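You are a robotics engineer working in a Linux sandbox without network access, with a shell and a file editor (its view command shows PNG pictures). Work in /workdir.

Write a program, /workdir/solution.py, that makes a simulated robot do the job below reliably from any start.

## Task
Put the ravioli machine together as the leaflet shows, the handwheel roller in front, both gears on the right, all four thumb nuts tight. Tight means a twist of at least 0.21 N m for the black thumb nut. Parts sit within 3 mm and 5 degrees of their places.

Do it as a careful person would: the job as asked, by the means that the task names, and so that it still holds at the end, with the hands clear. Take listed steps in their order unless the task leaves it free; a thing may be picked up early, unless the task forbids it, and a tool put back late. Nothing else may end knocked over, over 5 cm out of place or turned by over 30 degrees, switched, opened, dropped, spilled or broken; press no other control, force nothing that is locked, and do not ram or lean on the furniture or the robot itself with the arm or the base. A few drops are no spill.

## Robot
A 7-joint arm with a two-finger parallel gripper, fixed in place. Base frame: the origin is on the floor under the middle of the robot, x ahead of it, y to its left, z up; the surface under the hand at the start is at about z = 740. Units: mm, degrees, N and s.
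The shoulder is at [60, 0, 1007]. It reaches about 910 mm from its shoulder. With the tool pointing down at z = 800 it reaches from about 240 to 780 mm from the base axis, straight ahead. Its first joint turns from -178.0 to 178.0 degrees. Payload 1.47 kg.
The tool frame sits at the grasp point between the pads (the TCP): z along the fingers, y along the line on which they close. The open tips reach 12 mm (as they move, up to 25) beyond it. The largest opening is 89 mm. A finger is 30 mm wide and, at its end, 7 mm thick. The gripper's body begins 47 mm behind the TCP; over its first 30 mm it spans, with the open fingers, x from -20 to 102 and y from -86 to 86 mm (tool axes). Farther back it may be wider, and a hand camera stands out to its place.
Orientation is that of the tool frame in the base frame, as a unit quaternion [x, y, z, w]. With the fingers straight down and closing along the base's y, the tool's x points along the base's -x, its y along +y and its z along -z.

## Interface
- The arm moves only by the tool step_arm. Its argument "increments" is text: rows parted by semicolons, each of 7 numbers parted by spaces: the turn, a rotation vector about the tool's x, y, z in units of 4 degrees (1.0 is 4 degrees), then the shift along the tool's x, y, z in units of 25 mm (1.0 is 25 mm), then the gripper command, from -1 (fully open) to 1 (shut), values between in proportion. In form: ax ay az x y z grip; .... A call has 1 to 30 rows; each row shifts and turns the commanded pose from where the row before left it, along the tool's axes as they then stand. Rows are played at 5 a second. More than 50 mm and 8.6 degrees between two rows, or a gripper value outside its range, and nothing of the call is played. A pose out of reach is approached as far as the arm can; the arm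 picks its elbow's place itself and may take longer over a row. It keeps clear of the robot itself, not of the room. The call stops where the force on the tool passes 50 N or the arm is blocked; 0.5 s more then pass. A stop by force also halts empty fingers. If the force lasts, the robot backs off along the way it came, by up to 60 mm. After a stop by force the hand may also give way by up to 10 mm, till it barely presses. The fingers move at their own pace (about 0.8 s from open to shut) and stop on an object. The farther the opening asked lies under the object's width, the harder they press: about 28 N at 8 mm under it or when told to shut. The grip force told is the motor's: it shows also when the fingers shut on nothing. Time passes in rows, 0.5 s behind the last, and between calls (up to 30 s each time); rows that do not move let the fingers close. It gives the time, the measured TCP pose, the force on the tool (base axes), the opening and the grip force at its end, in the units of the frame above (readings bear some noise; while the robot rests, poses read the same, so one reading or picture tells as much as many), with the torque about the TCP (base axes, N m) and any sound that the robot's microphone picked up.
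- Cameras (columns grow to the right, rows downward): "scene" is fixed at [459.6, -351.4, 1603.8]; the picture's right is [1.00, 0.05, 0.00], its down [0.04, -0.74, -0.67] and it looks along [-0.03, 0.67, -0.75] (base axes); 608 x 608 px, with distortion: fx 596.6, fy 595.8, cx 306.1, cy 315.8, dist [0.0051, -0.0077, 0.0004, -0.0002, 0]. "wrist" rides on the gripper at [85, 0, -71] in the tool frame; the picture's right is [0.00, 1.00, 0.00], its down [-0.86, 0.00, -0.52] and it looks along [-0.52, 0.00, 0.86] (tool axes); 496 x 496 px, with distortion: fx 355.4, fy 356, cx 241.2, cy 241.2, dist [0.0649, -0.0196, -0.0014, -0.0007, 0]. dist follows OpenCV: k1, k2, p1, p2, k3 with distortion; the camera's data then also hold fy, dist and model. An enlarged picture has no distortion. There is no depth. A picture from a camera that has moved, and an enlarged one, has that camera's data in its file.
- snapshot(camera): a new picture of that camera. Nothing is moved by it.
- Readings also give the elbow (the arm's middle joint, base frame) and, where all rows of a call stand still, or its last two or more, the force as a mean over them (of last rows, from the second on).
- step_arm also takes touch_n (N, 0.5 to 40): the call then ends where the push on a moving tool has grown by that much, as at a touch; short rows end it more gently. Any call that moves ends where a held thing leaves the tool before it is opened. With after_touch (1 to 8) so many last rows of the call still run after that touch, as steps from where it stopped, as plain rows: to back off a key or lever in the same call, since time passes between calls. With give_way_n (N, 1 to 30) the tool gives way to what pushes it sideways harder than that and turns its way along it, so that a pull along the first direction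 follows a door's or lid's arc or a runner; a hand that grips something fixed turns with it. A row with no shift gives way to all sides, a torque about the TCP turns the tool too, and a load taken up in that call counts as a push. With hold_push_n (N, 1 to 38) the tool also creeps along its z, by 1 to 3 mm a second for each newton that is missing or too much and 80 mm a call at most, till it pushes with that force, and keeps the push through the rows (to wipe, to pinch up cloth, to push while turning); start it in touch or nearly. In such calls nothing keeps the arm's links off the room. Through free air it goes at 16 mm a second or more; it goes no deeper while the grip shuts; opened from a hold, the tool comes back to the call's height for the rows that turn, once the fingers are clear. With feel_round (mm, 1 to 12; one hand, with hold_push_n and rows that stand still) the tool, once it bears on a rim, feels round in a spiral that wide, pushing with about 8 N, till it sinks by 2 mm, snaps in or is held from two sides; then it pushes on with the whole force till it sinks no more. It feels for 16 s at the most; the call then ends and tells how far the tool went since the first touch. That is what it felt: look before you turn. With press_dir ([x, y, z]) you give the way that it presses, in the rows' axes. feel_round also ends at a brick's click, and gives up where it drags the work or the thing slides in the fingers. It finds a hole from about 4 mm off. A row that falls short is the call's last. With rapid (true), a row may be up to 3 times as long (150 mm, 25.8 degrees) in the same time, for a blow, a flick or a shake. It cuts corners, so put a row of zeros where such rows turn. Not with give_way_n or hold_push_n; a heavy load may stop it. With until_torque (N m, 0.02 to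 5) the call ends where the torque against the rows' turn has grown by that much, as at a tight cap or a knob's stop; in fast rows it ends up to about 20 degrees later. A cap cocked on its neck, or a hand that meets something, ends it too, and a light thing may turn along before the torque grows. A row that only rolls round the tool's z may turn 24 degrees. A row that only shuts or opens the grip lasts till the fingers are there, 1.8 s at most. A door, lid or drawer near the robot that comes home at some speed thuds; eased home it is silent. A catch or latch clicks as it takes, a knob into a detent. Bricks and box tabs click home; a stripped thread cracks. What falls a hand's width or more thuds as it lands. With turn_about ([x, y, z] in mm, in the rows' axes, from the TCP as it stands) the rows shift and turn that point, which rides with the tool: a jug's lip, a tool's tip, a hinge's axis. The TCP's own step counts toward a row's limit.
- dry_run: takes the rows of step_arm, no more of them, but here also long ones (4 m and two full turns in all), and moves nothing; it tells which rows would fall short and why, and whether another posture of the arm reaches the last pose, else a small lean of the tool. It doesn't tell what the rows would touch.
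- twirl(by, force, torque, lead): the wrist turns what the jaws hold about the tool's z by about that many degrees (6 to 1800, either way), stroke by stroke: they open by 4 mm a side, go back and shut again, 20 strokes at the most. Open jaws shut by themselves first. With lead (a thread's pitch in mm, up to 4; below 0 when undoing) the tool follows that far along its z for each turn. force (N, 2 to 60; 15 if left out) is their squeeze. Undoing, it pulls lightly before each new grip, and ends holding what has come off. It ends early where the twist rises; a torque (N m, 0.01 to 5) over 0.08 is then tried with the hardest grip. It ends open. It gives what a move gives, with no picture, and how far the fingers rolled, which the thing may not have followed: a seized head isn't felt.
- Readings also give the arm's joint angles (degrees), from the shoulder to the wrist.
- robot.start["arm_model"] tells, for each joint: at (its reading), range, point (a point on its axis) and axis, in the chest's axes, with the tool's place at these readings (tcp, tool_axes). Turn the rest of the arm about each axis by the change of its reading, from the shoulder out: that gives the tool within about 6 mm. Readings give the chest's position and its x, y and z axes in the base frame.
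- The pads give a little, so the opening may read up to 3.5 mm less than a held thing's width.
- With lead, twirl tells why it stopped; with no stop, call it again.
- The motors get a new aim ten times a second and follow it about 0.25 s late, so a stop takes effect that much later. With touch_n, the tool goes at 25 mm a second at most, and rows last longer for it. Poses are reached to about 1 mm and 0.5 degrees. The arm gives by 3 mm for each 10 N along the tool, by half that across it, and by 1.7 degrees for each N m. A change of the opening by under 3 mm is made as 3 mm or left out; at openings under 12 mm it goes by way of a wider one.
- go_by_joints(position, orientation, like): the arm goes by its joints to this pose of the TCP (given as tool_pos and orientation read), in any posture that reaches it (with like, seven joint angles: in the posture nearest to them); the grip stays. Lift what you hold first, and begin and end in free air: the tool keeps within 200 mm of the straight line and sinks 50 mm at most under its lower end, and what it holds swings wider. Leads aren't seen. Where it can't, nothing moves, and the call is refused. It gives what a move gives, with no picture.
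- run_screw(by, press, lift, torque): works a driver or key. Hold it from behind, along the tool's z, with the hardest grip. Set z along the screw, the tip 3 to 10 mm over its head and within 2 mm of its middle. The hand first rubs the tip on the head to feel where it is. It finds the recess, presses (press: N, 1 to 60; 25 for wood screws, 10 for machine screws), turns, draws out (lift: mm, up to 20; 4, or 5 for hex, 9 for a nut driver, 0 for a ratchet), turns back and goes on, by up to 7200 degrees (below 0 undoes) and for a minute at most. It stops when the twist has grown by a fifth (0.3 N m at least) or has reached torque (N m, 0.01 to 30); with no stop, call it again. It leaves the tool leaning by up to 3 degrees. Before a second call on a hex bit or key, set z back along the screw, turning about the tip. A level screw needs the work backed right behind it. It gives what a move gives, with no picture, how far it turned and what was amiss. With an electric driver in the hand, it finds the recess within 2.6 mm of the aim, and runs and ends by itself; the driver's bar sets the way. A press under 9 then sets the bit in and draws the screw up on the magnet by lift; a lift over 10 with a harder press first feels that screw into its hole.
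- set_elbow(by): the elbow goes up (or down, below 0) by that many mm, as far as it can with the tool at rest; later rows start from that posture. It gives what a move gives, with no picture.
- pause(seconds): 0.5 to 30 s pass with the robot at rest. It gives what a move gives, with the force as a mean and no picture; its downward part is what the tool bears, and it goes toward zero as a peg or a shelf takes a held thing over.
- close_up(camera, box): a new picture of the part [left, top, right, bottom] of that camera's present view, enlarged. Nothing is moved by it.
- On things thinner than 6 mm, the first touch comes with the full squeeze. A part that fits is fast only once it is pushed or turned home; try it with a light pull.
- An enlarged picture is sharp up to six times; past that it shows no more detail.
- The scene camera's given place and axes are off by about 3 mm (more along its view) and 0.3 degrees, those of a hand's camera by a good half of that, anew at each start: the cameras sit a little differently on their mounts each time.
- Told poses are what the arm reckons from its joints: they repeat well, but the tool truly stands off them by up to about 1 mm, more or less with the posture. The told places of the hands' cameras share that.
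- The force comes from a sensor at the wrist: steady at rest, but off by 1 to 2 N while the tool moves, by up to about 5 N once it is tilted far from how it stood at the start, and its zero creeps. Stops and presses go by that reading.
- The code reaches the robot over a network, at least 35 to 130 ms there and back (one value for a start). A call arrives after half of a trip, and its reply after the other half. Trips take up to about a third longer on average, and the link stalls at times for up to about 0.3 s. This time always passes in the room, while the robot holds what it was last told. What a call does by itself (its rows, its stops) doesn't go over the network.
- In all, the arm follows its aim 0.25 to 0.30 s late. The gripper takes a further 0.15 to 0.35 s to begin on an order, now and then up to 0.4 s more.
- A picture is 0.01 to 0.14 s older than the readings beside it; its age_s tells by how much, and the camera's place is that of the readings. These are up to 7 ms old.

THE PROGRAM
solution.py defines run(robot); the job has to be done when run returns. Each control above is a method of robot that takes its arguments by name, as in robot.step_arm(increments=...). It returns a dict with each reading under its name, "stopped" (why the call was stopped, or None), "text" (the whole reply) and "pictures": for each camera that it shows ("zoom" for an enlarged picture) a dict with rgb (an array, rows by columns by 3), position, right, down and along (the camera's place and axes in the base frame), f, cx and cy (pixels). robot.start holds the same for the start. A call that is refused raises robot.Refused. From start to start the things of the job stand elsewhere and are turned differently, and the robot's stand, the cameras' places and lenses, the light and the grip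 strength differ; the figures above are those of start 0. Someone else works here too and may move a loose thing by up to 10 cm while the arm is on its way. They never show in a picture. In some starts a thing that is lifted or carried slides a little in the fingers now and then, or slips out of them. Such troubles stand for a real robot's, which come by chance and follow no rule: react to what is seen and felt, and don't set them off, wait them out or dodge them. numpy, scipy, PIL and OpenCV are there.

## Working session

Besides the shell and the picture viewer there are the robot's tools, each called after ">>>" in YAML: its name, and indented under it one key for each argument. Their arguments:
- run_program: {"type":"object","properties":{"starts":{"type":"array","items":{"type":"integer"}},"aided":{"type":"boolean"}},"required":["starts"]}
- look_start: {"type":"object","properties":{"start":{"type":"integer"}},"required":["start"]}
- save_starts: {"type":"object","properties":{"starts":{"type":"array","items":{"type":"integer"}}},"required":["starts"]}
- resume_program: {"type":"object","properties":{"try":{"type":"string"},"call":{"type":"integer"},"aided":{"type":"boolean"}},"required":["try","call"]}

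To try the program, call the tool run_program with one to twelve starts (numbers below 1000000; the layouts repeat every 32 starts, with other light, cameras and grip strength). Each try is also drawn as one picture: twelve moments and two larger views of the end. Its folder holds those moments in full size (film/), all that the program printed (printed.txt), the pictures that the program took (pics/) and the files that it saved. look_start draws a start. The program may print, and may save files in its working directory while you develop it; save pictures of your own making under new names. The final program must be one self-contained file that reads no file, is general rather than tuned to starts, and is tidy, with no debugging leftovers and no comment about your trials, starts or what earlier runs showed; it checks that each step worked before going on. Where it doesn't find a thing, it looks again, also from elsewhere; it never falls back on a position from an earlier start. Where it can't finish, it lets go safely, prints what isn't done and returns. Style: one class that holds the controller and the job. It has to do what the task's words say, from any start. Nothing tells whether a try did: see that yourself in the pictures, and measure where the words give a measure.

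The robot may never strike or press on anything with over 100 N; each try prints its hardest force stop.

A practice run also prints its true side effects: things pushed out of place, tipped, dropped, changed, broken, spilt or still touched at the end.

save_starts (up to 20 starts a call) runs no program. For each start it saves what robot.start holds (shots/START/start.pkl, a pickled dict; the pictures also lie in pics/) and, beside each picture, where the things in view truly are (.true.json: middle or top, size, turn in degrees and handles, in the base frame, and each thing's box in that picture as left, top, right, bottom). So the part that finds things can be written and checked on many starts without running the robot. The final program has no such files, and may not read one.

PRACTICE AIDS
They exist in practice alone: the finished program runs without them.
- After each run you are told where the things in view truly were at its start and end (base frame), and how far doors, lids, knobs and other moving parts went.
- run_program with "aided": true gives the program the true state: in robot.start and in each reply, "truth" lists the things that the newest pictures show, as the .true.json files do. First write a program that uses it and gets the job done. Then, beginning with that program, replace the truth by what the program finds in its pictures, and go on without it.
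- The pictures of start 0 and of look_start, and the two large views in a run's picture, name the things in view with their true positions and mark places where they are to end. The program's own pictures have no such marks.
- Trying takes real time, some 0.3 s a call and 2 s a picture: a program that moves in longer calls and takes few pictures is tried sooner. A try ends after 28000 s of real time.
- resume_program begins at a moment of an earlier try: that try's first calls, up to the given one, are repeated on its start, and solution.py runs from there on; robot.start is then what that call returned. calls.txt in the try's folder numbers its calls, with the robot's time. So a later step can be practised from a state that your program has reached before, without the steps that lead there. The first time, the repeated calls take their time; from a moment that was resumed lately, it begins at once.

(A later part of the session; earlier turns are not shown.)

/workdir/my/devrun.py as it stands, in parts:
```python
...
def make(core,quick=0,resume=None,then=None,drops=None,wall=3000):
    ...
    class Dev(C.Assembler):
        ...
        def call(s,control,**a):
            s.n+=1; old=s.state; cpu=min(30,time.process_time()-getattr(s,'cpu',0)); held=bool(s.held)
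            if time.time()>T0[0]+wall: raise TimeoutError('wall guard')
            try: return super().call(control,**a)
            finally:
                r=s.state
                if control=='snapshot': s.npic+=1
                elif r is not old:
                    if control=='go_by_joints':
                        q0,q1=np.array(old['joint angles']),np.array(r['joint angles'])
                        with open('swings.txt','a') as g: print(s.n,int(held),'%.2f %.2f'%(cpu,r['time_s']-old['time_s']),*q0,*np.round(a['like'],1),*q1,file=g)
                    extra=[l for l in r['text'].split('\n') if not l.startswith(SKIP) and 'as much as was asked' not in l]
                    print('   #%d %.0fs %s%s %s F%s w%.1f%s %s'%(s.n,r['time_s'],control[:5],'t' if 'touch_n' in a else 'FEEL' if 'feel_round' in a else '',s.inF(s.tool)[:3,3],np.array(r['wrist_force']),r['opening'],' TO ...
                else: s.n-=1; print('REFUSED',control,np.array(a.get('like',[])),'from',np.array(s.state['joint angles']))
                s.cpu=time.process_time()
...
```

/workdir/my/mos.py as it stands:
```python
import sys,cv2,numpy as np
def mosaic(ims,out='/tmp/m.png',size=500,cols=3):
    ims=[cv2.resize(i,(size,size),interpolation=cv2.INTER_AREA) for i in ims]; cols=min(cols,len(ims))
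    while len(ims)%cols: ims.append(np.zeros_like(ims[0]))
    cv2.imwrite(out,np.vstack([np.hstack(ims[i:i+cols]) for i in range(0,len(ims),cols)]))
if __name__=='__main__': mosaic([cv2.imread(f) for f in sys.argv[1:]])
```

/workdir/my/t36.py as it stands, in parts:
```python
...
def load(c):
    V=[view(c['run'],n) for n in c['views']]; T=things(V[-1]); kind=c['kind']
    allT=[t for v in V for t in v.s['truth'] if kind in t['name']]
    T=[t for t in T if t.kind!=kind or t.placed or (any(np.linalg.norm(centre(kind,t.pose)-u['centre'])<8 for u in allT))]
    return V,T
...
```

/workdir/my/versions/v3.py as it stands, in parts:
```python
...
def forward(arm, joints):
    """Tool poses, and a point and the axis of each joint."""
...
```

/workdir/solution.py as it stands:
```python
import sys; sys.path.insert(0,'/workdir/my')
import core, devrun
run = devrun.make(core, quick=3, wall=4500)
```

>>> run_program:
  starts: [28,51,44,30,52,46,47,54]
  aided: true

```text
start 28: the program ran to its end; ended at 1053 s after 369 calls; force stops 0; side effects: none; picture: runs/049_start28/film.png
truly, at the start (base frame, mm): white lower bearing middle [74.0, 764.0, 751.0], turned 133.0 degrees; blue upper bearing middle [-96.0, 663.0, 751.0], turned -152.0 degrees; white lower bearing middle [-47.0, 689.0, 751.0], turned 49.0 degrees; blue upper bearing middle [459.0, 502.0, 751.0], turned -20.0 degrees; white lower bearing middle [140.0, 473.0, 751.0], turned 14.0 degrees; blue upper bearing middle [202.0, 432.0, 751.0], turned -164.0 degrees; white lower bearing middle [12.0, 539.0, 751.0], turned -151.0 degrees; blue upper bearing middle [96.0, 571.0, 751.0], turned 80.0 degrees; handwheel roller middle [162.0, 612.0, 776.0], turned -47.0 degrees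; plain roller middle [230.0, 656.0, 776.0], turned -47.0 degrees; catch pan middle [685.0, -28.0, 750.0], turned 171.0 degrees; yellow finger guard middle [595.0, 179.0, 771.0], turned -48.0 degrees; clamp bar middle [476.0, 217.0, 754.0], turned -45.0 degrees; yellow finger guard middle [625.0, 206.0, 771.0], turned -48.0 degrees; clamp bar middle [471.0, 144.0, 754.0], turned -41.0 degrees; filling hopper middle [797.0, 222.0, 772.0], turned -152.0 degrees
truly, at the end (base frame, mm): white lower bearing middle [430.0, 310.0, 827.0], turned -45.0 degrees; blue upper bearing middle [310.0, 430.0, 849.0], turned 136.0 degrees; white lower bearing middle [468.0, 348.0, 827.0], turned -45.0 degrees; blue upper bearing middle [347.0, 467.0, 849.0], turned -45.0 degrees; white lower bearing middle [310.0, 430.0, 827.0], turned -45.0 degrees; blue upper bearing middle [430.0, 310.0, 849.0], turned 135.0 degrees; white lower bearing middle [347.0, 468.0, 827.0], turned 135.0 degrees; blue upper bearing middle [468.0, 348.0, 849.0], turned -45.0 degrees; handwheel roller middle [364.0, 376.0, 838.0], turned -45.0 degrees; plain roller middle [412.0, 403.0, 838.0], turned -45.0 degrees; catch pan middle [389.0, 391.0, 758.0], turned 135.0 degrees; yellow finger guard middle [431.0, 432.0, 833.0], turned 135.0 degrees; clamp bar middle [449.0, 329.0, 874.0], turned -45.0 degrees; yellow finger guard middle [347.0, 346.0, 833.0], turned 135.0 degrees; clamp bar middle [329.0, 450.0, 874.0], turned -45.0 degrees; filling hopper middle [389.0, 388.0, 904.0], turned -45.0 degrees

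start 51: the program ran to its end; ended at 1178 s after 410 calls; force stops 0; side effects: none; picture: runs/049_start51/film.png
truly, at the start (base frame, mm): white lower bearing middle [378.0, 523.0, 751.0], turned -146.0 degrees; blue upper bearing middle [102.0, 654.0, 751.0], turned -152.0 degrees; white lower bearing middle [225.0, 453.0, 751.0], turned -165.0 degrees; blue upper bearing middle [551.0, 551.0, 751.0], turned 66.0 degrees; white lower bearing middle [269.0, 530.0, 751.0], turned -158.0 degrees; blue upper bearing middle [363.0, 290.0, 751.0], turned 80.0 degrees; white lower bearing middle [166.0, 607.0, 751.0], turned -158.0 degrees; blue upper bearing middle [188.0, 538.0, 751.0], turned 132.0 degrees; handwheel roller middle [294.0, 691.0, 776.0], turned -34.0 degrees; plain roller middle [351.0, 749.0, 776.0], turned -34.0 degrees; catch pan middle [632.0, 67.0, 750.0], turned -63.0 degrees; yellow finger guard middle [713.0, 189.0, 771.0], turned -45.0 degrees; clamp bar middle [500.0, 203.0, 754.0], turned -56.0 degrees; yellow finger guard middle [741.0, 218.0, 771.0], turned -45.0 degrees; clamp bar middle [555.0, 179.0, 754.0], turned -44.0 degrees; filling hopper middle [806.0, 285.0, 772.0], turned 143.0 degrees
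truly, at the end (base frame, mm): white lower bearing middle [537.0, 346.0, 827.0], turned 135.0 degrees; blue upper bearing middle [453.0, 503.0, 849.0], turned 135.0 degrees; white lower bearing middle [416.0, 466.0, 827.0], turned 135.0 degrees; blue upper bearing middle [536.0, 346.0, 849.0], turned -45.0 degrees; white lower bearing middle [574.0, 383.0, 827.0], turned 135.0 degrees; blue upper bearing middle [574.0, 383.0, 849.0], turned 134.0 degrees; white lower bearing middle [454.0, 503.0, 827.0], turned 135.0 degrees; blue upper bearing middle [416.0, 466.0, 849.0], turned 135.0 degrees; handwheel roller middle [472.0, 410.0, 838.0], turned -45.0 degrees; plain roller middle [519.0, 438.0, 838.0], turned -45.0 degrees; catch pan middle [495.0, 426.0, 758.0], turned -45.0 degrees; yellow finger guard middle [537.0, 467.0, 833.0], turned -45.0 degrees; clamp bar middle [435.0, 485.0, 874.0], turned -45.0 degrees; yellow finger guard middle [453.0, 381.0, 833.0], turned -45.0 degrees; clamp bar middle [555.0, 365.0, 874.0], turned -45.0 degrees; filling hopper middle [495.0, 425.0, 904.0], turned 135.0 degrees

start 44: the program ran to its end; ended at 1106 s after 410 calls; force stops 0; side effects: none; picture: runs/049_start44/film.png
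truly, at the start (base frame, mm): white lower bearing middle [212.0, 374.0, 751.0], turned -77.0 degrees; blue upper bearing middle [300.0, 228.0, 751.0], turned -7.0 degrees; white lower bearing middle [376.0, 266.0, 751.0], turned 106.0 degrees; blue upper bearing middle [148.0, 358.0, 751.0], turned -63.0 degrees; white lower bearing middle [620.0, 327.0, 751.0], turned 79.0 degrees; blue upper bearing middle [356.0, 124.0, 751.0], turned -111.0 degrees; white lower bearing middle [476.0, 289.0, 751.0], turned -59.0 degrees; blue upper bearing middle [485.0, 110.0, 751.0], turned 103.0 degrees; handwheel roller middle [347.0, 402.0, 776.0], turned -46.0 degrees; plain roller middle [415.0, 447.0, 776.0], turned -46.0 degrees; catch pan middle [820.0, -230.0, 750.0], turned -35.0 degrees; yellow finger guard middle [830.0, -50.0, 771.0], turned -49.0 degrees; clamp bar middle [652.0, 11.0, 754.0], turned -49.0 degrees; yellow finger guard middle [860.0, -24.0, 771.0], turned -49.0 degrees; clamp bar middle [662.0, -70.0, 754.0], turned 123.0 degrees; filling hopper middle [914.0, 24.0, 772.0], turned -46.0 degrees
truly, at the end (base frame, mm): white lower bearing middle [522.0, 219.0, 827.0], turned -45.0 degrees; blue upper bearing middle [522.0, 218.0, 849.0], turned -45.0 degrees; white lower bearing middle [560.0, 255.0, 827.0], turned 135.0 degrees; blue upper bearing middle [560.0, 255.0, 849.0], turned -45.0 degrees; white lower bearing middle [643.0, 98.0, 827.0], turned 135.0 degrees; blue upper bearing middle [680.0, 135.0, 849.0], turned -45.0 degrees; white lower bearing middle [680.0, 135.0, 827.0], turned -45.0 degrees; blue upper bearing middle [642.0, 98.0, 849.0], turned 134.0 degrees; handwheel roller middle [577.0, 164.0, 838.0], turned -45.0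 degrees; plain roller middle [625.0, 190.0, 838.0], turned -45.0 degrees; catch pan middle [601.0, 179.0, 758.0], turned -45.0 degrees; yellow finger guard middle [644.0, 219.0, 833.0], turned -45.0 degrees; clamp bar middle [661.0, 117.0, 874.0], turned -45.0 degrees; yellow finger guard middle [558.0, 135.0, 833.0], turned 135.0 degrees; clamp bar middle [541.0, 238.0, 874.0], turned 135.0 degrees; filling hopper middle [602.0, 177.0, 904.0], turned -45.0 degrees

start 30: the program ran to its end; ended at 1049 s after 385 calls; force stops 0; side effects: none; picture: runs/049_start30/film.png
truly, at the start (base frame, mm): white lower bearing middle [57.0, 491.0, 751.0], turned -129.0 degrees; blue upper bearing middle [301.0, 440.0, 751.0], turned 32.0 degrees; white lower bearing middle [342.0, 393.0, 751.0], turned -125.0 degrees; blue upper bearing middle [145.0, 631.0, 751.0], turned 7.0 degrees; white lower bearing middle [188.0, 308.0, 751.0], turned 57.0 degrees; blue upper bearing middle [114.0, 527.0, 751.0], turned -149.0 degrees; white lower bearing middle [364.0, 238.0, 751.0], turned -132.0 degrees; blue upper bearing middle [604.0, 359.0, 751.0], turned -66.0 degrees; handwheel roller middle [315.0, 543.0, 776.0], turned -47.0 degrees; plain roller middle [383.0, 587.0, 776.0], turned -47.0 degrees; catch pan middle [700.0, -137.0, 750.0], turned 137.0 degrees; yellow finger guard middle [680.0, 94.0, 771.0], turned -67.0 degrees; clamp bar middle [504.0, 108.0, 754.0], turned -43.0 degrees; yellow finger guard middle [717.0, 110.0, 771.0], turned -67.0 degrees; clamp bar middle [564.0, 11.0, 754.0], turned -63.0 degrees; filling hopper middle [852.0, 181.0, 772.0], turned 169.0 degrees
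truly, at the end (base frame, mm): white lower bearing middle [454.0, 362.0, 827.0], turned 135.0 degrees; blue upper bearing middle [574.0, 242.0, 849.0], turned -45.0 degrees; white lower bearing middle [416.0, 325.0, 827.0], turned 135.0 degrees; blue upper bearing middle [454.0, 362.0, 849.0], turned -45.0 degrees; white lower bearing middle [574.0, 242.0, 827.0], turned -45.0 degrees; blue upper bearing middle [416.0, 324.0, 849.0], turned 136.0 degrees; white lower bearing middle [536.0, 204.0, 827.0], turned -45.0 degrees; blue upper bearing middle [536.0, 204.0, 849.0], turned -45.0 degrees; handwheel roller middle [471.0, 270.0, 838.0], turned -45.0 degrees; plain roller middle [519.0, 297.0, 838.0], turned -45.0 degrees; catch pan middle [495.0, 285.0, 758.0], turned 135.0 degrees; yellow finger guard middle [537.0, 326.0, 833.0], turned -45.0 degrees; clamp bar middle [555.0, 223.0, 874.0], turned 135.0 degrees; yellow finger guard middle [453.0, 240.0, 833.0], turned -45.0 degrees; clamp bar middle [435.0, 343.0, 874.0], turned -45.0 degrees; filling hopper middle [495.0, 282.0, 904.0], turned -45.0 degrees

start 52: the program ran to its end; ended at 1094 s after 397 calls; force stops 0; side effects: none; picture: runs/049_start52/film.png
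truly, at the start (base frame, mm): white lower bearing middle [193.0, 481.0, 751.0], turned 37.0 degrees; blue upper bearing middle [-5.0, 609.0, 751.0], turned -130.0 degrees; white lower bearing middle [-10.0, 513.0, 751.0], turned -43.0 degrees; blue upper bearing middle [190.0, 380.0, 751.0], turned -51.0 degrees; white lower bearing middle [87.0, 551.0, 751.0], turned -96.0 degrees; blue upper bearing middle [9.0, 688.0, 751.0], turned 106.0 degrees; white lower bearing middle [371.0, 551.0, 751.0], turned -164.0 degrees; blue upper bearing middle [275.0, 339.0, 751.0], turned -131.0 degrees; handwheel roller middle [175.0, 610.0, 776.0], turned -45.0 degrees; plain roller middle [242.0, 656.0, 776.0], turned -45.0 degrees; catch pan middle [561.0, 31.0, 750.0], turned -179.0 degrees; yellow finger guard middle [591.0, 203.0, 771.0], turned -47.0 degrees; clamp bar middle [461.0, 245.0, 754.0], turned -38.0 degrees; yellow finger guard middle [620.0, 230.0, 771.0], turned -47.0 degrees; clamp bar middle [450.0, 124.0, 754.0], turned -50.0 degrees; filling hopper middle [703.0, 272.0, 772.0], turned -25.0 degrees
truly, at the end (base frame, mm): white lower bearing middle [310.0, 430.0, 827.0], turned -45.0 degrees; blue upper bearing middle [347.0, 468.0, 849.0], turned 135.0 degrees; white lower bearing middle [347.0, 468.0, 827.0], turned -45.0 degrees; blue upper bearing middle [468.0, 348.0, 849.0], turned 135.0 degrees; white lower bearing middle [468.0, 348.0, 827.0], turned 135.0 degrees; blue upper bearing middle [310.0, 430.0, 849.0], turned 136.0 degrees; white lower bearing middle [430.0, 310.0, 827.0], turned 135.0 degrees; blue upper bearing middle [430.0, 310.0, 849.0], turned -45.0 degrees; handwheel roller middle [365.0, 375.0, 838.0], turned -45.0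 degrees; plain roller middle [413.0, 402.0, 838.0], turned -45.0 degrees; catch pan middle [388.0, 391.0, 758.0], turned -45.0 degrees; yellow finger guard middle [431.0, 431.0, 833.0], turned 135.0 degrees; clamp bar middle [449.0, 329.0, 874.0], turned -45.0 degrees; yellow finger guard middle [346.0, 347.0, 833.0], turned 135.0 degrees; clamp bar middle [329.0, 449.0, 874.0], turned -45.0 degrees; filling hopper middle [389.0, 389.0, 904.0], turned 135.0 degrees

start 46: the program ran to its end; ended at 1418 s after 496 calls; force stops 0; side effects: none; picture: runs/049_start46/film.png
truly, at the start (base frame, mm): white lower bearing middle [65.0, 589.0, 751.0], turned 175.0 degrees; blue upper bearing middle [213.0, 435.0, 751.0], turned -137.0 degrees; white lower bearing middle [149.0, 395.0, 751.0], turned 38.0 degrees; blue upper bearing middle [241.0, 315.0, 751.0], turned 13.0 degrees; white lower bearing middle [396.0, 460.0, 751.0], turned -20.0 degrees; blue upper bearing middle [99.0, 635.0, 751.0], turned 34.0 degrees; white lower bearing middle [193.0, 356.0, 751.0], turned 130.0 degrees; blue upper bearing middle [425.0, 577.0, 751.0], turned -127.0 degrees; handwheel roller middle [240.0, 541.0, 776.0], turned -50.0 degrees; plain roller middle [311.0, 582.0, 776.0], turned -50.0 degrees; catch pan middle [638.0, -81.0, 750.0], turned 50.0 degrees; yellow finger guard middle [679.0, 109.0, 771.0], turned -44.0 degrees; clamp bar middle [624.0, 293.0, 754.0], turned -155.0 degrees; yellow finger guard middle [707.0, 138.0, 771.0], turned -44.0 degrees; clamp bar middle [548.0, 98.0, 754.0], turned 101.0 degrees; filling hopper middle [835.0, 200.0, 772.0], turned -127.0 degrees
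truly, at the end (base frame, mm): white lower bearing middle [501.0, 240.0, 827.0], turned 135.0 degrees; blue upper bearing middle [418.0, 397.0, 849.0], turned 136.0 degrees; white lower bearing middle [381.0, 360.0, 827.0], turned -45.0 degrees; blue upper bearing middle [381.0, 360.0, 849.0], turned -45.0 degrees; white lower bearing middle [539.0, 277.0, 827.0], turned 135.0 degrees; blue upper bearing middle [501.0, 239.0, 849.0], turned -45.0 degrees; white lower bearing middle [418.0, 397.0, 827.0], turned 135.0 degrees; blue upper bearing middle [538.0, 277.0, 849.0], turned 134.0 degrees; handwheel roller middle [436.0, 304.0, 838.0], turned -45.0 degrees; plain roller middle [483.0, 332.0, 838.0], turned -45.0 degrees; catch pan middle [459.0, 320.0, 758.0], turned -45.0 degrees; yellow finger guard middle [502.0, 360.0, 833.0], turned -45.0 degrees; clamp bar middle [519.0, 259.0, 874.0], turned -45.0 degrees; yellow finger guard middle [418.0, 276.0, 833.0], turned -45.0 degrees; clamp bar middle [399.0, 379.0, 874.0], turned 135.0 degrees; filling hopper middle [459.0, 319.0, 904.0], turned -45.0 degrees

start 47: the program ran to its end; ended at 1105 s after 415 calls; force stops 0; side effects: none; picture: runs/049_start47/film.png
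truly, at the start (base frame, mm): white lower bearing middle [373.0, 523.0, 751.0], turned -18.0 degrees; blue upper bearing middle [431.0, 372.0, 751.0], turned 66.0 degrees; white lower bearing middle [426.0, 522.0, 751.0], turned 173.0 degrees; blue upper bearing middle [363.0, 442.0, 751.0], turned -49.0 degrees; white lower bearing middle [351.0, 354.0, 751.0], turned -80.0 degrees; blue upper bearing middle [478.0, 443.0, 751.0], turned 141.0 degrees; white lower bearing middle [350.0, -139.0, 751.0], turned 112.0 degrees; blue upper bearing middle [417.0, 119.0, 751.0], turned -54.0 degrees; handwheel roller middle [554.0, 331.0, 776.0], turned -85.0 degrees; plain roller middle [635.0, 323.0, 776.0], turned -85.0 degrees; catch pan middle [410.0, -422.0, 750.0], turned 134.0 degrees; yellow finger guard middle [580.0, -291.0, 771.0], turned -108.0 degrees; clamp bar middle [519.0, -175.0, 754.0], turned -93.0 degrees; yellow finger guard middle [618.0, -304.0, 771.0], turned -108.0 degrees; clamp bar middle [463.0, -260.0, 754.0], turned -68.0 degrees; filling hopper middle [712.0, -61.0, 772.0], turned 82.0 degrees
truly, at the end (base frame, mm): white lower bearing middle [577.0, 85.0, 827.0], turned -90.0 degrees; blue upper bearing middle [524.0, -86.0, 849.0], turned 90.0 degrees; white lower bearing middle [523.0, 84.0, 827.0], turned 90.0 degrees; blue upper bearing middle [523.0, 85.0, 849.0], turned -90.0 degrees; white lower bearing middle [577.0, -85.0, 827.0], turned -90.0 degrees; blue upper bearing middle [576.0, 85.0, 849.0], turned 90.0 degrees; white lower bearing middle [524.0, -86.0, 827.0], turned 90.0 degrees; blue upper bearing middle [577.0, -85.0, 849.0], turned -90.0 degrees; handwheel roller middle [524.0, 5.0, 838.0], turned -90.0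 degrees; plain roller middle [577.0, -7.0, 838.0], turned -90.0 degrees; catch pan middle [550.0, 1.0, 758.0], turned -90.0 degrees; yellow finger guard middle [610.0, -1.0, 833.0], turned -90.0 degrees; clamp bar middle [550.0, -84.0, 874.0], turned -90.0 degrees; yellow finger guard middle [490.0, -1.0, 833.0], turned -90.0 degrees; clamp bar middle [550.0, 84.0, 874.0], turned -90.0 degrees; filling hopper middle [550.0, 0.0, 904.0], turned -90.0 degrees

start 54: the program ran to its end; ended at 1121 s after 410 calls; force stops 0; side effects: none; picture: runs/049_start54/film.png
truly, at the start (base frame, mm): white lower bearing middle [58.0, 549.0, 751.0], turned -74.0 degrees; blue upper bearing middle [331.0, 441.0, 751.0], turned 70.0 degrees; white lower bearing middle [225.0, 382.0, 751.0], turned -131.0 degrees; blue upper bearing middle [125.0, 630.0, 751.0], turned -103.0 degrees; white lower bearing middle [219.0, 541.0, 751.0], turned -154.0 degrees; blue upper bearing middle [465.0, 472.0, 751.0], turned 26.0 degrees; white lower bearing middle [589.0, 457.0, 751.0], turned 87.0 degrees; blue upper bearing middle [126.0, 494.0, 751.0], turned -18.0 degrees; handwheel roller middle [333.0, 584.0, 776.0], turned -49.0 degrees; plain roller middle [403.0, 625.0, 776.0], turned -49.0 degrees; catch pan middle [817.0, -104.0, 750.0], turned -107.0 degrees; yellow finger guard middle [711.0, 81.0, 771.0], turned -52.0 degrees; clamp bar middle [555.0, 90.0, 754.0], turned -46.0 degrees; yellow finger guard middle [742.0, 105.0, 771.0], turned -52.0 degrees; clamp bar middle [599.0, 12.0, 754.0], turned -63.0 degrees; filling hopper middle [893.0, 199.0, 772.0], turned 27.0 degrees
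truly, at the end (base frame, mm): white lower bearing middle [451.0, 360.0, 827.0], turned -45.0 degrees; blue upper bearing middle [609.0, 277.0, 849.0], turned -45.0 degrees; white lower bearing middle [609.0, 277.0, 827.0], turned 135.0 degrees; blue upper bearing middle [451.0, 360.0, 849.0], turned 135.0 degrees; blue upper bearing middle [571.0, 240.0, 849.0], turned -45.0 degrees; white lower bearing middle [572.0, 240.0, 827.0], turned 135.0 degrees; blue upper bearing middle [489.0, 397.0, 849.0], turned -45.0 degrees; handwheel roller middle [506.0, 305.0, 838.0], turned -45.0 degrees; plain roller middle [554.0, 333.0, 838.0], turned -45.0 degrees; catch pan middle [530.0, 320.0, 758.0], turned -45.0 degrees; yellow finger guard middle [572.0, 362.0, 833.0], turned -45.0 degrees; clamp bar middle [591.0, 258.0, 874.0], turned -45.0 degrees; yellow finger guard middle [488.0, 276.0, 833.0], turned -45.0 degrees; clamp bar middle [471.0, 378.0, 874.0], turned -45.0 degrees; filling hopper middle [531.0, 319.0, 904.0], turned -45.0 degrees; black thumb nut middle [633.0, 301.0, 889.0], turned -135.0 degrees
```

```bash
cd /workdir; cp my/versions/v3.py solution.py; my/sb 049; grep -c REFUSED runs/049*/log.txt; cat > my/t68.py <<'E'
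from sh import *
np.set_printoptions(precision=0,suppress=True,linewidth=200)
def I(x): return str(np.round(x).astype(int).tolist()).replace(',','')
A=[]
for f in sorted(glob.glob('/workdir/runs/%s*/swings.txt'%sys.argv[1])):
    arm=pickle.load(open(sorted(glob.glob(f.replace('swings.txt','state_*')))[0],'rb'))['arm']
    for r in np.loadtxt(f):
        n,held,cpu,dt=r[:4]; a,q,b=r[4:].reshape(3,7)
        if cpu>3: continue
        ex=dt-cpu-0.85-np.abs(b-a).max()/50
        T=forward(arm,np.linspace(a,b,21))[0]
        v=T[:,:3,3]-T[0,:3,3]; u=v[-1]; s=np.clip(v@u/(u@u+1e-9),0,1); dev=np.linalg.norm(v-s[:,None]*u,axis=1).max(); sink=min(T[0,2,3],T[-1,2,3])-T[:,2,3].min()
        A.append((ex,np.abs(b-q).max(),dev,sink))
        if ex>1.15 or np.abs(b-q)[3:].max()>20: print(f.split('/')[-2][-2:],int(n),int(held),'cpu%.1f ex%.2f'%(cpu,ex),I(a),I(q),I(b-q),'dev%.0f sink%.0f len%.0f'%(dev,sink,np.linalg.norm(u)))
A=np.array(A); print(len(A),np.histogram(A[:,0],np.arange(-.5,1.6,.1))[0],A[:,2].max(),A[:,3].max())
E
cd my; python t68.py 049
```

```text
--- 049_start28
#368 The machine is put together.
#368 END robot 1053s wall 1598s
--- 049_start30
#167 Setback: the fingers missed the blue bearing.
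#383 The machine is put together.
#383 END robot 1049s wall 1685s
--- 049_start44
#107 Setback: the white bearing is not where it was.
#407 The machine is put together.
#407 END robot 1106s wall 1677s
--- 049_start46
#60 Setback: the white bearing slipped out of the fingers.
#135 Setback: it found no way there; nothing moved.
#226    #226 631s go_by [-177.5   48.4  199.4] w20.7 ['heard: thud', 'stopped: the held thing left the tool; the command
#226 Setback: the blue bearing slipped out of the fingers.
#492 The machine is put together.
#492 END robot 1418s wall 2129s
--- 049_start47
#54 Setback: the fingers missed the pan.
#414 The machine is put together.
#414 END robot 1105s wall 1705s
--- 049_start51
#61 Setback: the fingers missed the white bearing.
#409 The machine is put together.
#409 END robot 1178s wall 1814s
--- 049_start52
#358 Setback: the fingers missed the nut.
#396 The machine is put together.
#396 END robot 1094s wall 1697s
--- 049_start54
#408 The machine is put together.
#408 END robot 1121s wall 1670s
runs/049_start28/log.txt:0
runs/049_start30/log.txt:1
runs/049_start44/log.txt:2
runs/049_start46/log.txt:3
runs/049_start47/log.txt:0
runs/049_start51/log.txt:0
runs/049_start52/log.txt:0
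runs/049_start54/log.txt:1
637 [  0   0   1  69 218 156  54  15   4   2   3  20  50  35   9   1   0   0   0   0] 67.42504425102598 8.949536120926155
```

```bash
cd /workdir; for x in "30 162 173" "47 48 60" "51 55 67" "52 352 364"; do echo "=== $x"; my/lg 049 $x | grep -v "go_by" | cut -c1-190; done; grep -h -B1 -A1 REFUSED runs/049*/log.txt | cut -c1-150
```

```text
=== 30 162 173
   #162 394s step_t [ 23.8 130.5 128.7] F[0.0 0.3 0.3] w34.7 
line_up moved [0.5 0.2 0.0] [   0.0    0.0 -179.7] credit 0.61 TRUE-ours [ 0.1 -0.2 -0.0] tilt 0
   #164 399s step_t [ 23.7 131.1  39.6] F[-0.1  0.1  0.2] w34.7 
   #165 400s step_ [ 23.7 131.1  39.6] F[0.0 0.1 0.3] w0.0 
   #166 402s step_ [ 23.7 131.1  39.6] F[-0.1  0.0  0.2] w34.7 
   #167 403s step_ [ 24.0 130.6 129.2] F[0.1 0.0 0.4] w34.7 
Setback: the fingers missed the blue bearing.
RECOVER spot [ 24.1 131.0   0.0] truth [-248  -26   11]/0 [-493   -1   11]/0 [-442  -97   11]/0 [-20 156  11]/0
   #170 406s step_ [ 49.2 129.1 236.1] F[0.1 0.3 0.2] w88.1 
gather recheck: -blu
gather 2 views 3s: blu[-21 157   0]c59 lacking []
== #173 blue bearing -> [-85.0  26.5  98.0]  from [-493.8   -1.8   -0.0] w25 c1.0 tilt0 | seat drop 0.0 tilt0 (5s cpu)
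=== 47 48 60
   #49 113s step_t [370.0 -86.1 121.4] F[ 0.4 -0.2 -0.4] w19.5 
line_up moved [2.5 2.9 0.0] [-0.0  0.0 -0.2] credit 0.48 TRUE-ours [ 2.6 -3.0  0.0] tilt 0
   #51 118s step_t [368.9 -83.7  31.6] F[ 0.5 -0.2 -0.3] w19.5 
   #52 120s step_ [369.0 -83.7  31.7] F[ 0.5 -0.3 -0.4] w0.0 
   #53 121s step_ [369.0 -83.7  31.7] F[ 0.4 -0.2 -0.3] w19.8 
   #54 122s step_ [368.8 -84.4 121.0] F[ 0.4 -0.2 -0.5] w19.8 
Setback: the fingers missed the pan.
RECOVER spot [ 419.5 -140.6   -0.0] truth [ 507 -162   10]/0
   #57 126s step_ [ 428.3 -133.2  237.7] F[ 0.3  0.2 -0.5] w87.7 
gather recheck: -pan
gather 2 views 4s: pan[ 505 -163    0]c49 lacking []
== #60 pan -> [0.0 0.0 8.0]  from [ 505.4 -162.6    0.0] w3 c0.0 tilt0 | seat drop 0.0 tilt0 (0s cpu)
=== 51 55 67
   #56 144s step_ [-361.7 -100.4  123.4] F[-0.2  0.1  0.4] w34.6 
line_up moved [-0.3  0.6  0.0] [-0.0  0.0  0.3] credit 0.55 TRUE-ours [ 0.1  0.5 -0.0] tilt 0
   #58 148s step_t [-361.5 -101.5   31.9] F[-0.1  0.1  0.2] w34.6 
   #59 150s step_ [-361.6 -101.6   33.1] F[-0.2  0.1  0.2] w0.0 
   #60 152s step_ [-361.6 -101.6   33.1] F[-0.2  0.1  0.3] w34.6 
   #61 153s step_ [-362.1 -100.8  122.9] F[0.1 0.0 0.2] w34.6 
Setback: the fingers missed the white bearing.
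RECOVER spot [-361.4 -100.8   -0.0] truth [-152  -12   11]/0 [-212 -169   11]/0 [-235  -83   11]/0 [-406 -178   11]/0
   #64 156s step_ [-368.4  -92.5  237.4] F[0.0 0.0 0.3] w87.8 
gather recheck: -whi
gather 2 views 3s: whi[-407 -179    0]c59 lacking []
== #67 white bearing -> [-85.0  26.5  76.0]  from [-406.5 -178.6   -0.0] w25 c0.0 tilt0 | seat drop 0.0 tilt0 (4s cpu)
=== 52 352 364
   #353 1004s step_t [ 110.3 -148.9  111.8] F[1.2 0.2 0.6] w37.2 
line_up moved [ 0.2 -0.1 -0.0] [0.0 0.0 0.5] credit 0.61 
   #355 1009s step_t [  71.7 -124.9   33.3] F[1.1 0.0 0.8] w37.2 
   #356 1011s step_ [  71.8 -124.9   33.3] F[1.0 0.0 0.8] w0.0 
   #357 1012s step_ [  71.8 -124.9   33.3] F[1.2 0.0 0.8] w36.7 
   #358 1014s step_ [ 110.7 -149.8  112.3] F[1.7 0.0 0.6] w36.7 
Setback: the fingers missed the nut.
RECOVER spot [  67.9 -122.4    0.0] truth [-85  62 141]/0 [-86 -59 149]/0
   #360 1016s step_ [ 110.8 -149.5  166.7] F[1.2 0.2 0.6] w36.7 
   #362 1020s step_ [  69.3 -111.2  236.9] F[ 0.6 -0.9  0.1] w88.4 
gather recheck: -nut
gather 2 views 2s: nut[ 154 -141    0]c71 lacking []
== #365 nut -> [ 85.0 -60.0 132.0]  from [ 153.7 -141.0    0.0] w27 c0.0 tilt0 | seat drop 0.0 tilt0 (0s cpu)
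   #145 355s go_by [-33.3 109.6 305.5] F[-0.1  0.4 -3.9] w51.3 
REFUSED go_by_joints [  9.6 -12.1   0.0 145.6 -76.2 -31.0 -35.6] from [ 37.3   3.4   0.4 118.9 -40.1  15.5 -51.2]
   #146 357s go_by [ 13.2  54.7 314.8] F[-0.2  0.3 -4.9] w51.3 
--
   #277 653s step_ [318.8  42.7 145.7] F[ 0.6 -0.2 -0.5] w3.9 
REFUSED go_by_joints [  1.9  45.4  -0.8  48.1  -4.4  85.7 -22.7] from [  7.0  58.8  -1.6  53.9 -47.8  49.1 -98.6]
   #278 655s go_by [292.7 -14.2 193.2] F[ 0.6  0.4 -0.2] w3.9 
   #279 657s go_by [218.3 -34.4 246.4] F[ 0.6  0.2 -0.3] w3.9 
REFUSED go_by_joints [ -3.1  32.1   0.0  42.3  39.0 122.4  53.3] from [  2.0  45.6  -0.7  47.9  -4.7  86.0 -22.6]
   #280 659s go_by [116.4 -37.5 332.3] F[ 0.5 -0.6 -0.4] w3.9 
--
   #134 383s go_by [-469.8 -113.5  121.5] F[ 0.3 -1.0 -0.3] w42.9 
REFUSED go_by_joints [112.2  48.2   0.0  65.4 -37.9  92.1 -52.8] from [ 89.2  33.3   4.1  86.9  -4.7  70.3 -11.2]
   #135 384s go_by [-494.9 -127.7  123.0] F[-0.1 -2.2 -0.1] w42.9 
REFUSED go_by_joints [112.2  48.2   0.0  65.4 -37.9  92.1 -52.8] from [100.0  40.6   3.0  76.4 -21.9  81.3 -31.4]
line_up moved [-0.0  0.0  0.0] [ -0.0   0.0 180.0] credit 0.46 TRUE-ours [ 0.8  0.6 -0.0] tilt 0
--
   #144 424s step_ [-532.7 -152.4  142.1] F[ 0.1 -0.6 -0.4] w42.9 
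REFUSED go_by_joints [111.9  51.9   0.0  67.7 -38.2  87.1 -49.5] from [104.3  31.2  -0.2  88.7 -17.9  65.3 -67.7]
line_up moved [-0.0  0.0  0.0] [0.0 0.0 0.0] credit 0.27 TRUE-ours [ 1.0  0.6 -0.0] tilt 0
--
   #162 366s go_by [-45.9 106.3 300.6] F[ 0.0 -0.4 -4.4] w51.3 
REFUSED go_by_joints [ 14.6  -4.2   0.0 137.7 -71.0 -27.6 -37.5] from [ 39.9  12.2   0.3 107.9 -37.0  19.7 -51.4]
   #163 367s go_by [  6.5  54.6 312.9] F[-0.3 -0.4 -4.3] w51.3 
```

```bash
cd /workdir; cp my/core.py my/versions/v4.py; cp my/core.py solution.py; diff my/versions/v3.py solution.py; awk 'length>100' solution.py | wc -l; python -m pyflakes solution.py 2>&1 | head; grep -n "open(\|pickle\|truth\|import " solution.py
```

```text
1032,1033c1032,1034
< # How far the joints turn at a time: all the way, or in short legs where there is little room.
< LEGS = (360, 360, 20, 20)
---
> # How far the joints turn at a time; less where there is little room.  Over a longer leg the robot
> # may take a detour of its own.
> LEGS = (48, 48, 12, 12)
1112c1113
<     room = margin + 0.6 * min(change[:6].max(), leg, 80) * np.sin(np.linspace(0, np.pi, len(line)))
---
>     room = margin + min(0.6 * change[:6].max(), leg) * np.sin(np.linspace(0, np.pi, len(line)))
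1574,1575c1575,1577
<             if free_swing(*room, self.state['joint angles'], end.joints, leg, FREE_AIR / 2):
<                 self.swing(end.pose, end.joints, leg)
---
>             joints = np.array(self.state['joint angles'])
>             if free_swing(*room, joints, end.joints, leg, FREE_AIR / 2):
>                 self.swing(joints, end.joints, end.pose, leg)
1579,1582c1581,1585
<     def swing(self, pose, joints, leg):
<         """Go by the joints; in two halves, if it is too far for one leg or the robot refuses."""
<         change = joints - self.state['joint angles']
<         if np.abs(change[:6]).max() <= leg:
---
>     def swing(self, first, last, pose, leg):
>         """Go by the joints from the first posture to the last, which has the tool at this pose;
>         in two halves, if it is too far for one leg or the robot refuses."""
>         change = np.abs(last - first)
>         if change[:6].max() <= leg:
1585c1588
<                     'go_by_joints', position=pose[:3, 3].tolist(), like=joints.tolist(),
---
>                     'go_by_joints', position=pose[:3, 3].tolist(), like=last.tolist(),
1591c1594
<                 if np.abs(change).max() < 30:
---
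>                 if change.max() < 30:
1593,1595c1596,1598
<         halfway = joints - change / 2
<         self.swing(forward(self.arm, halfway[None])[0][0], halfway, leg)
<         self.swing(pose, joints, leg)
---
>         halfway = (first + last) / 2
>         self.swing(first, halfway, forward(self.arm, halfway[None])[0][0], leg)
>         self.swing(halfway, last, pose, leg)
0
python3.13: No module named pyflakes
7:import itertools
8:from contextlib import suppress
9:from functools import lru_cache
10:from types import SimpleNamespace as Record
12:import cv2
13:import numpy as np
14:from scipy.spatial.transform import Rotation
```

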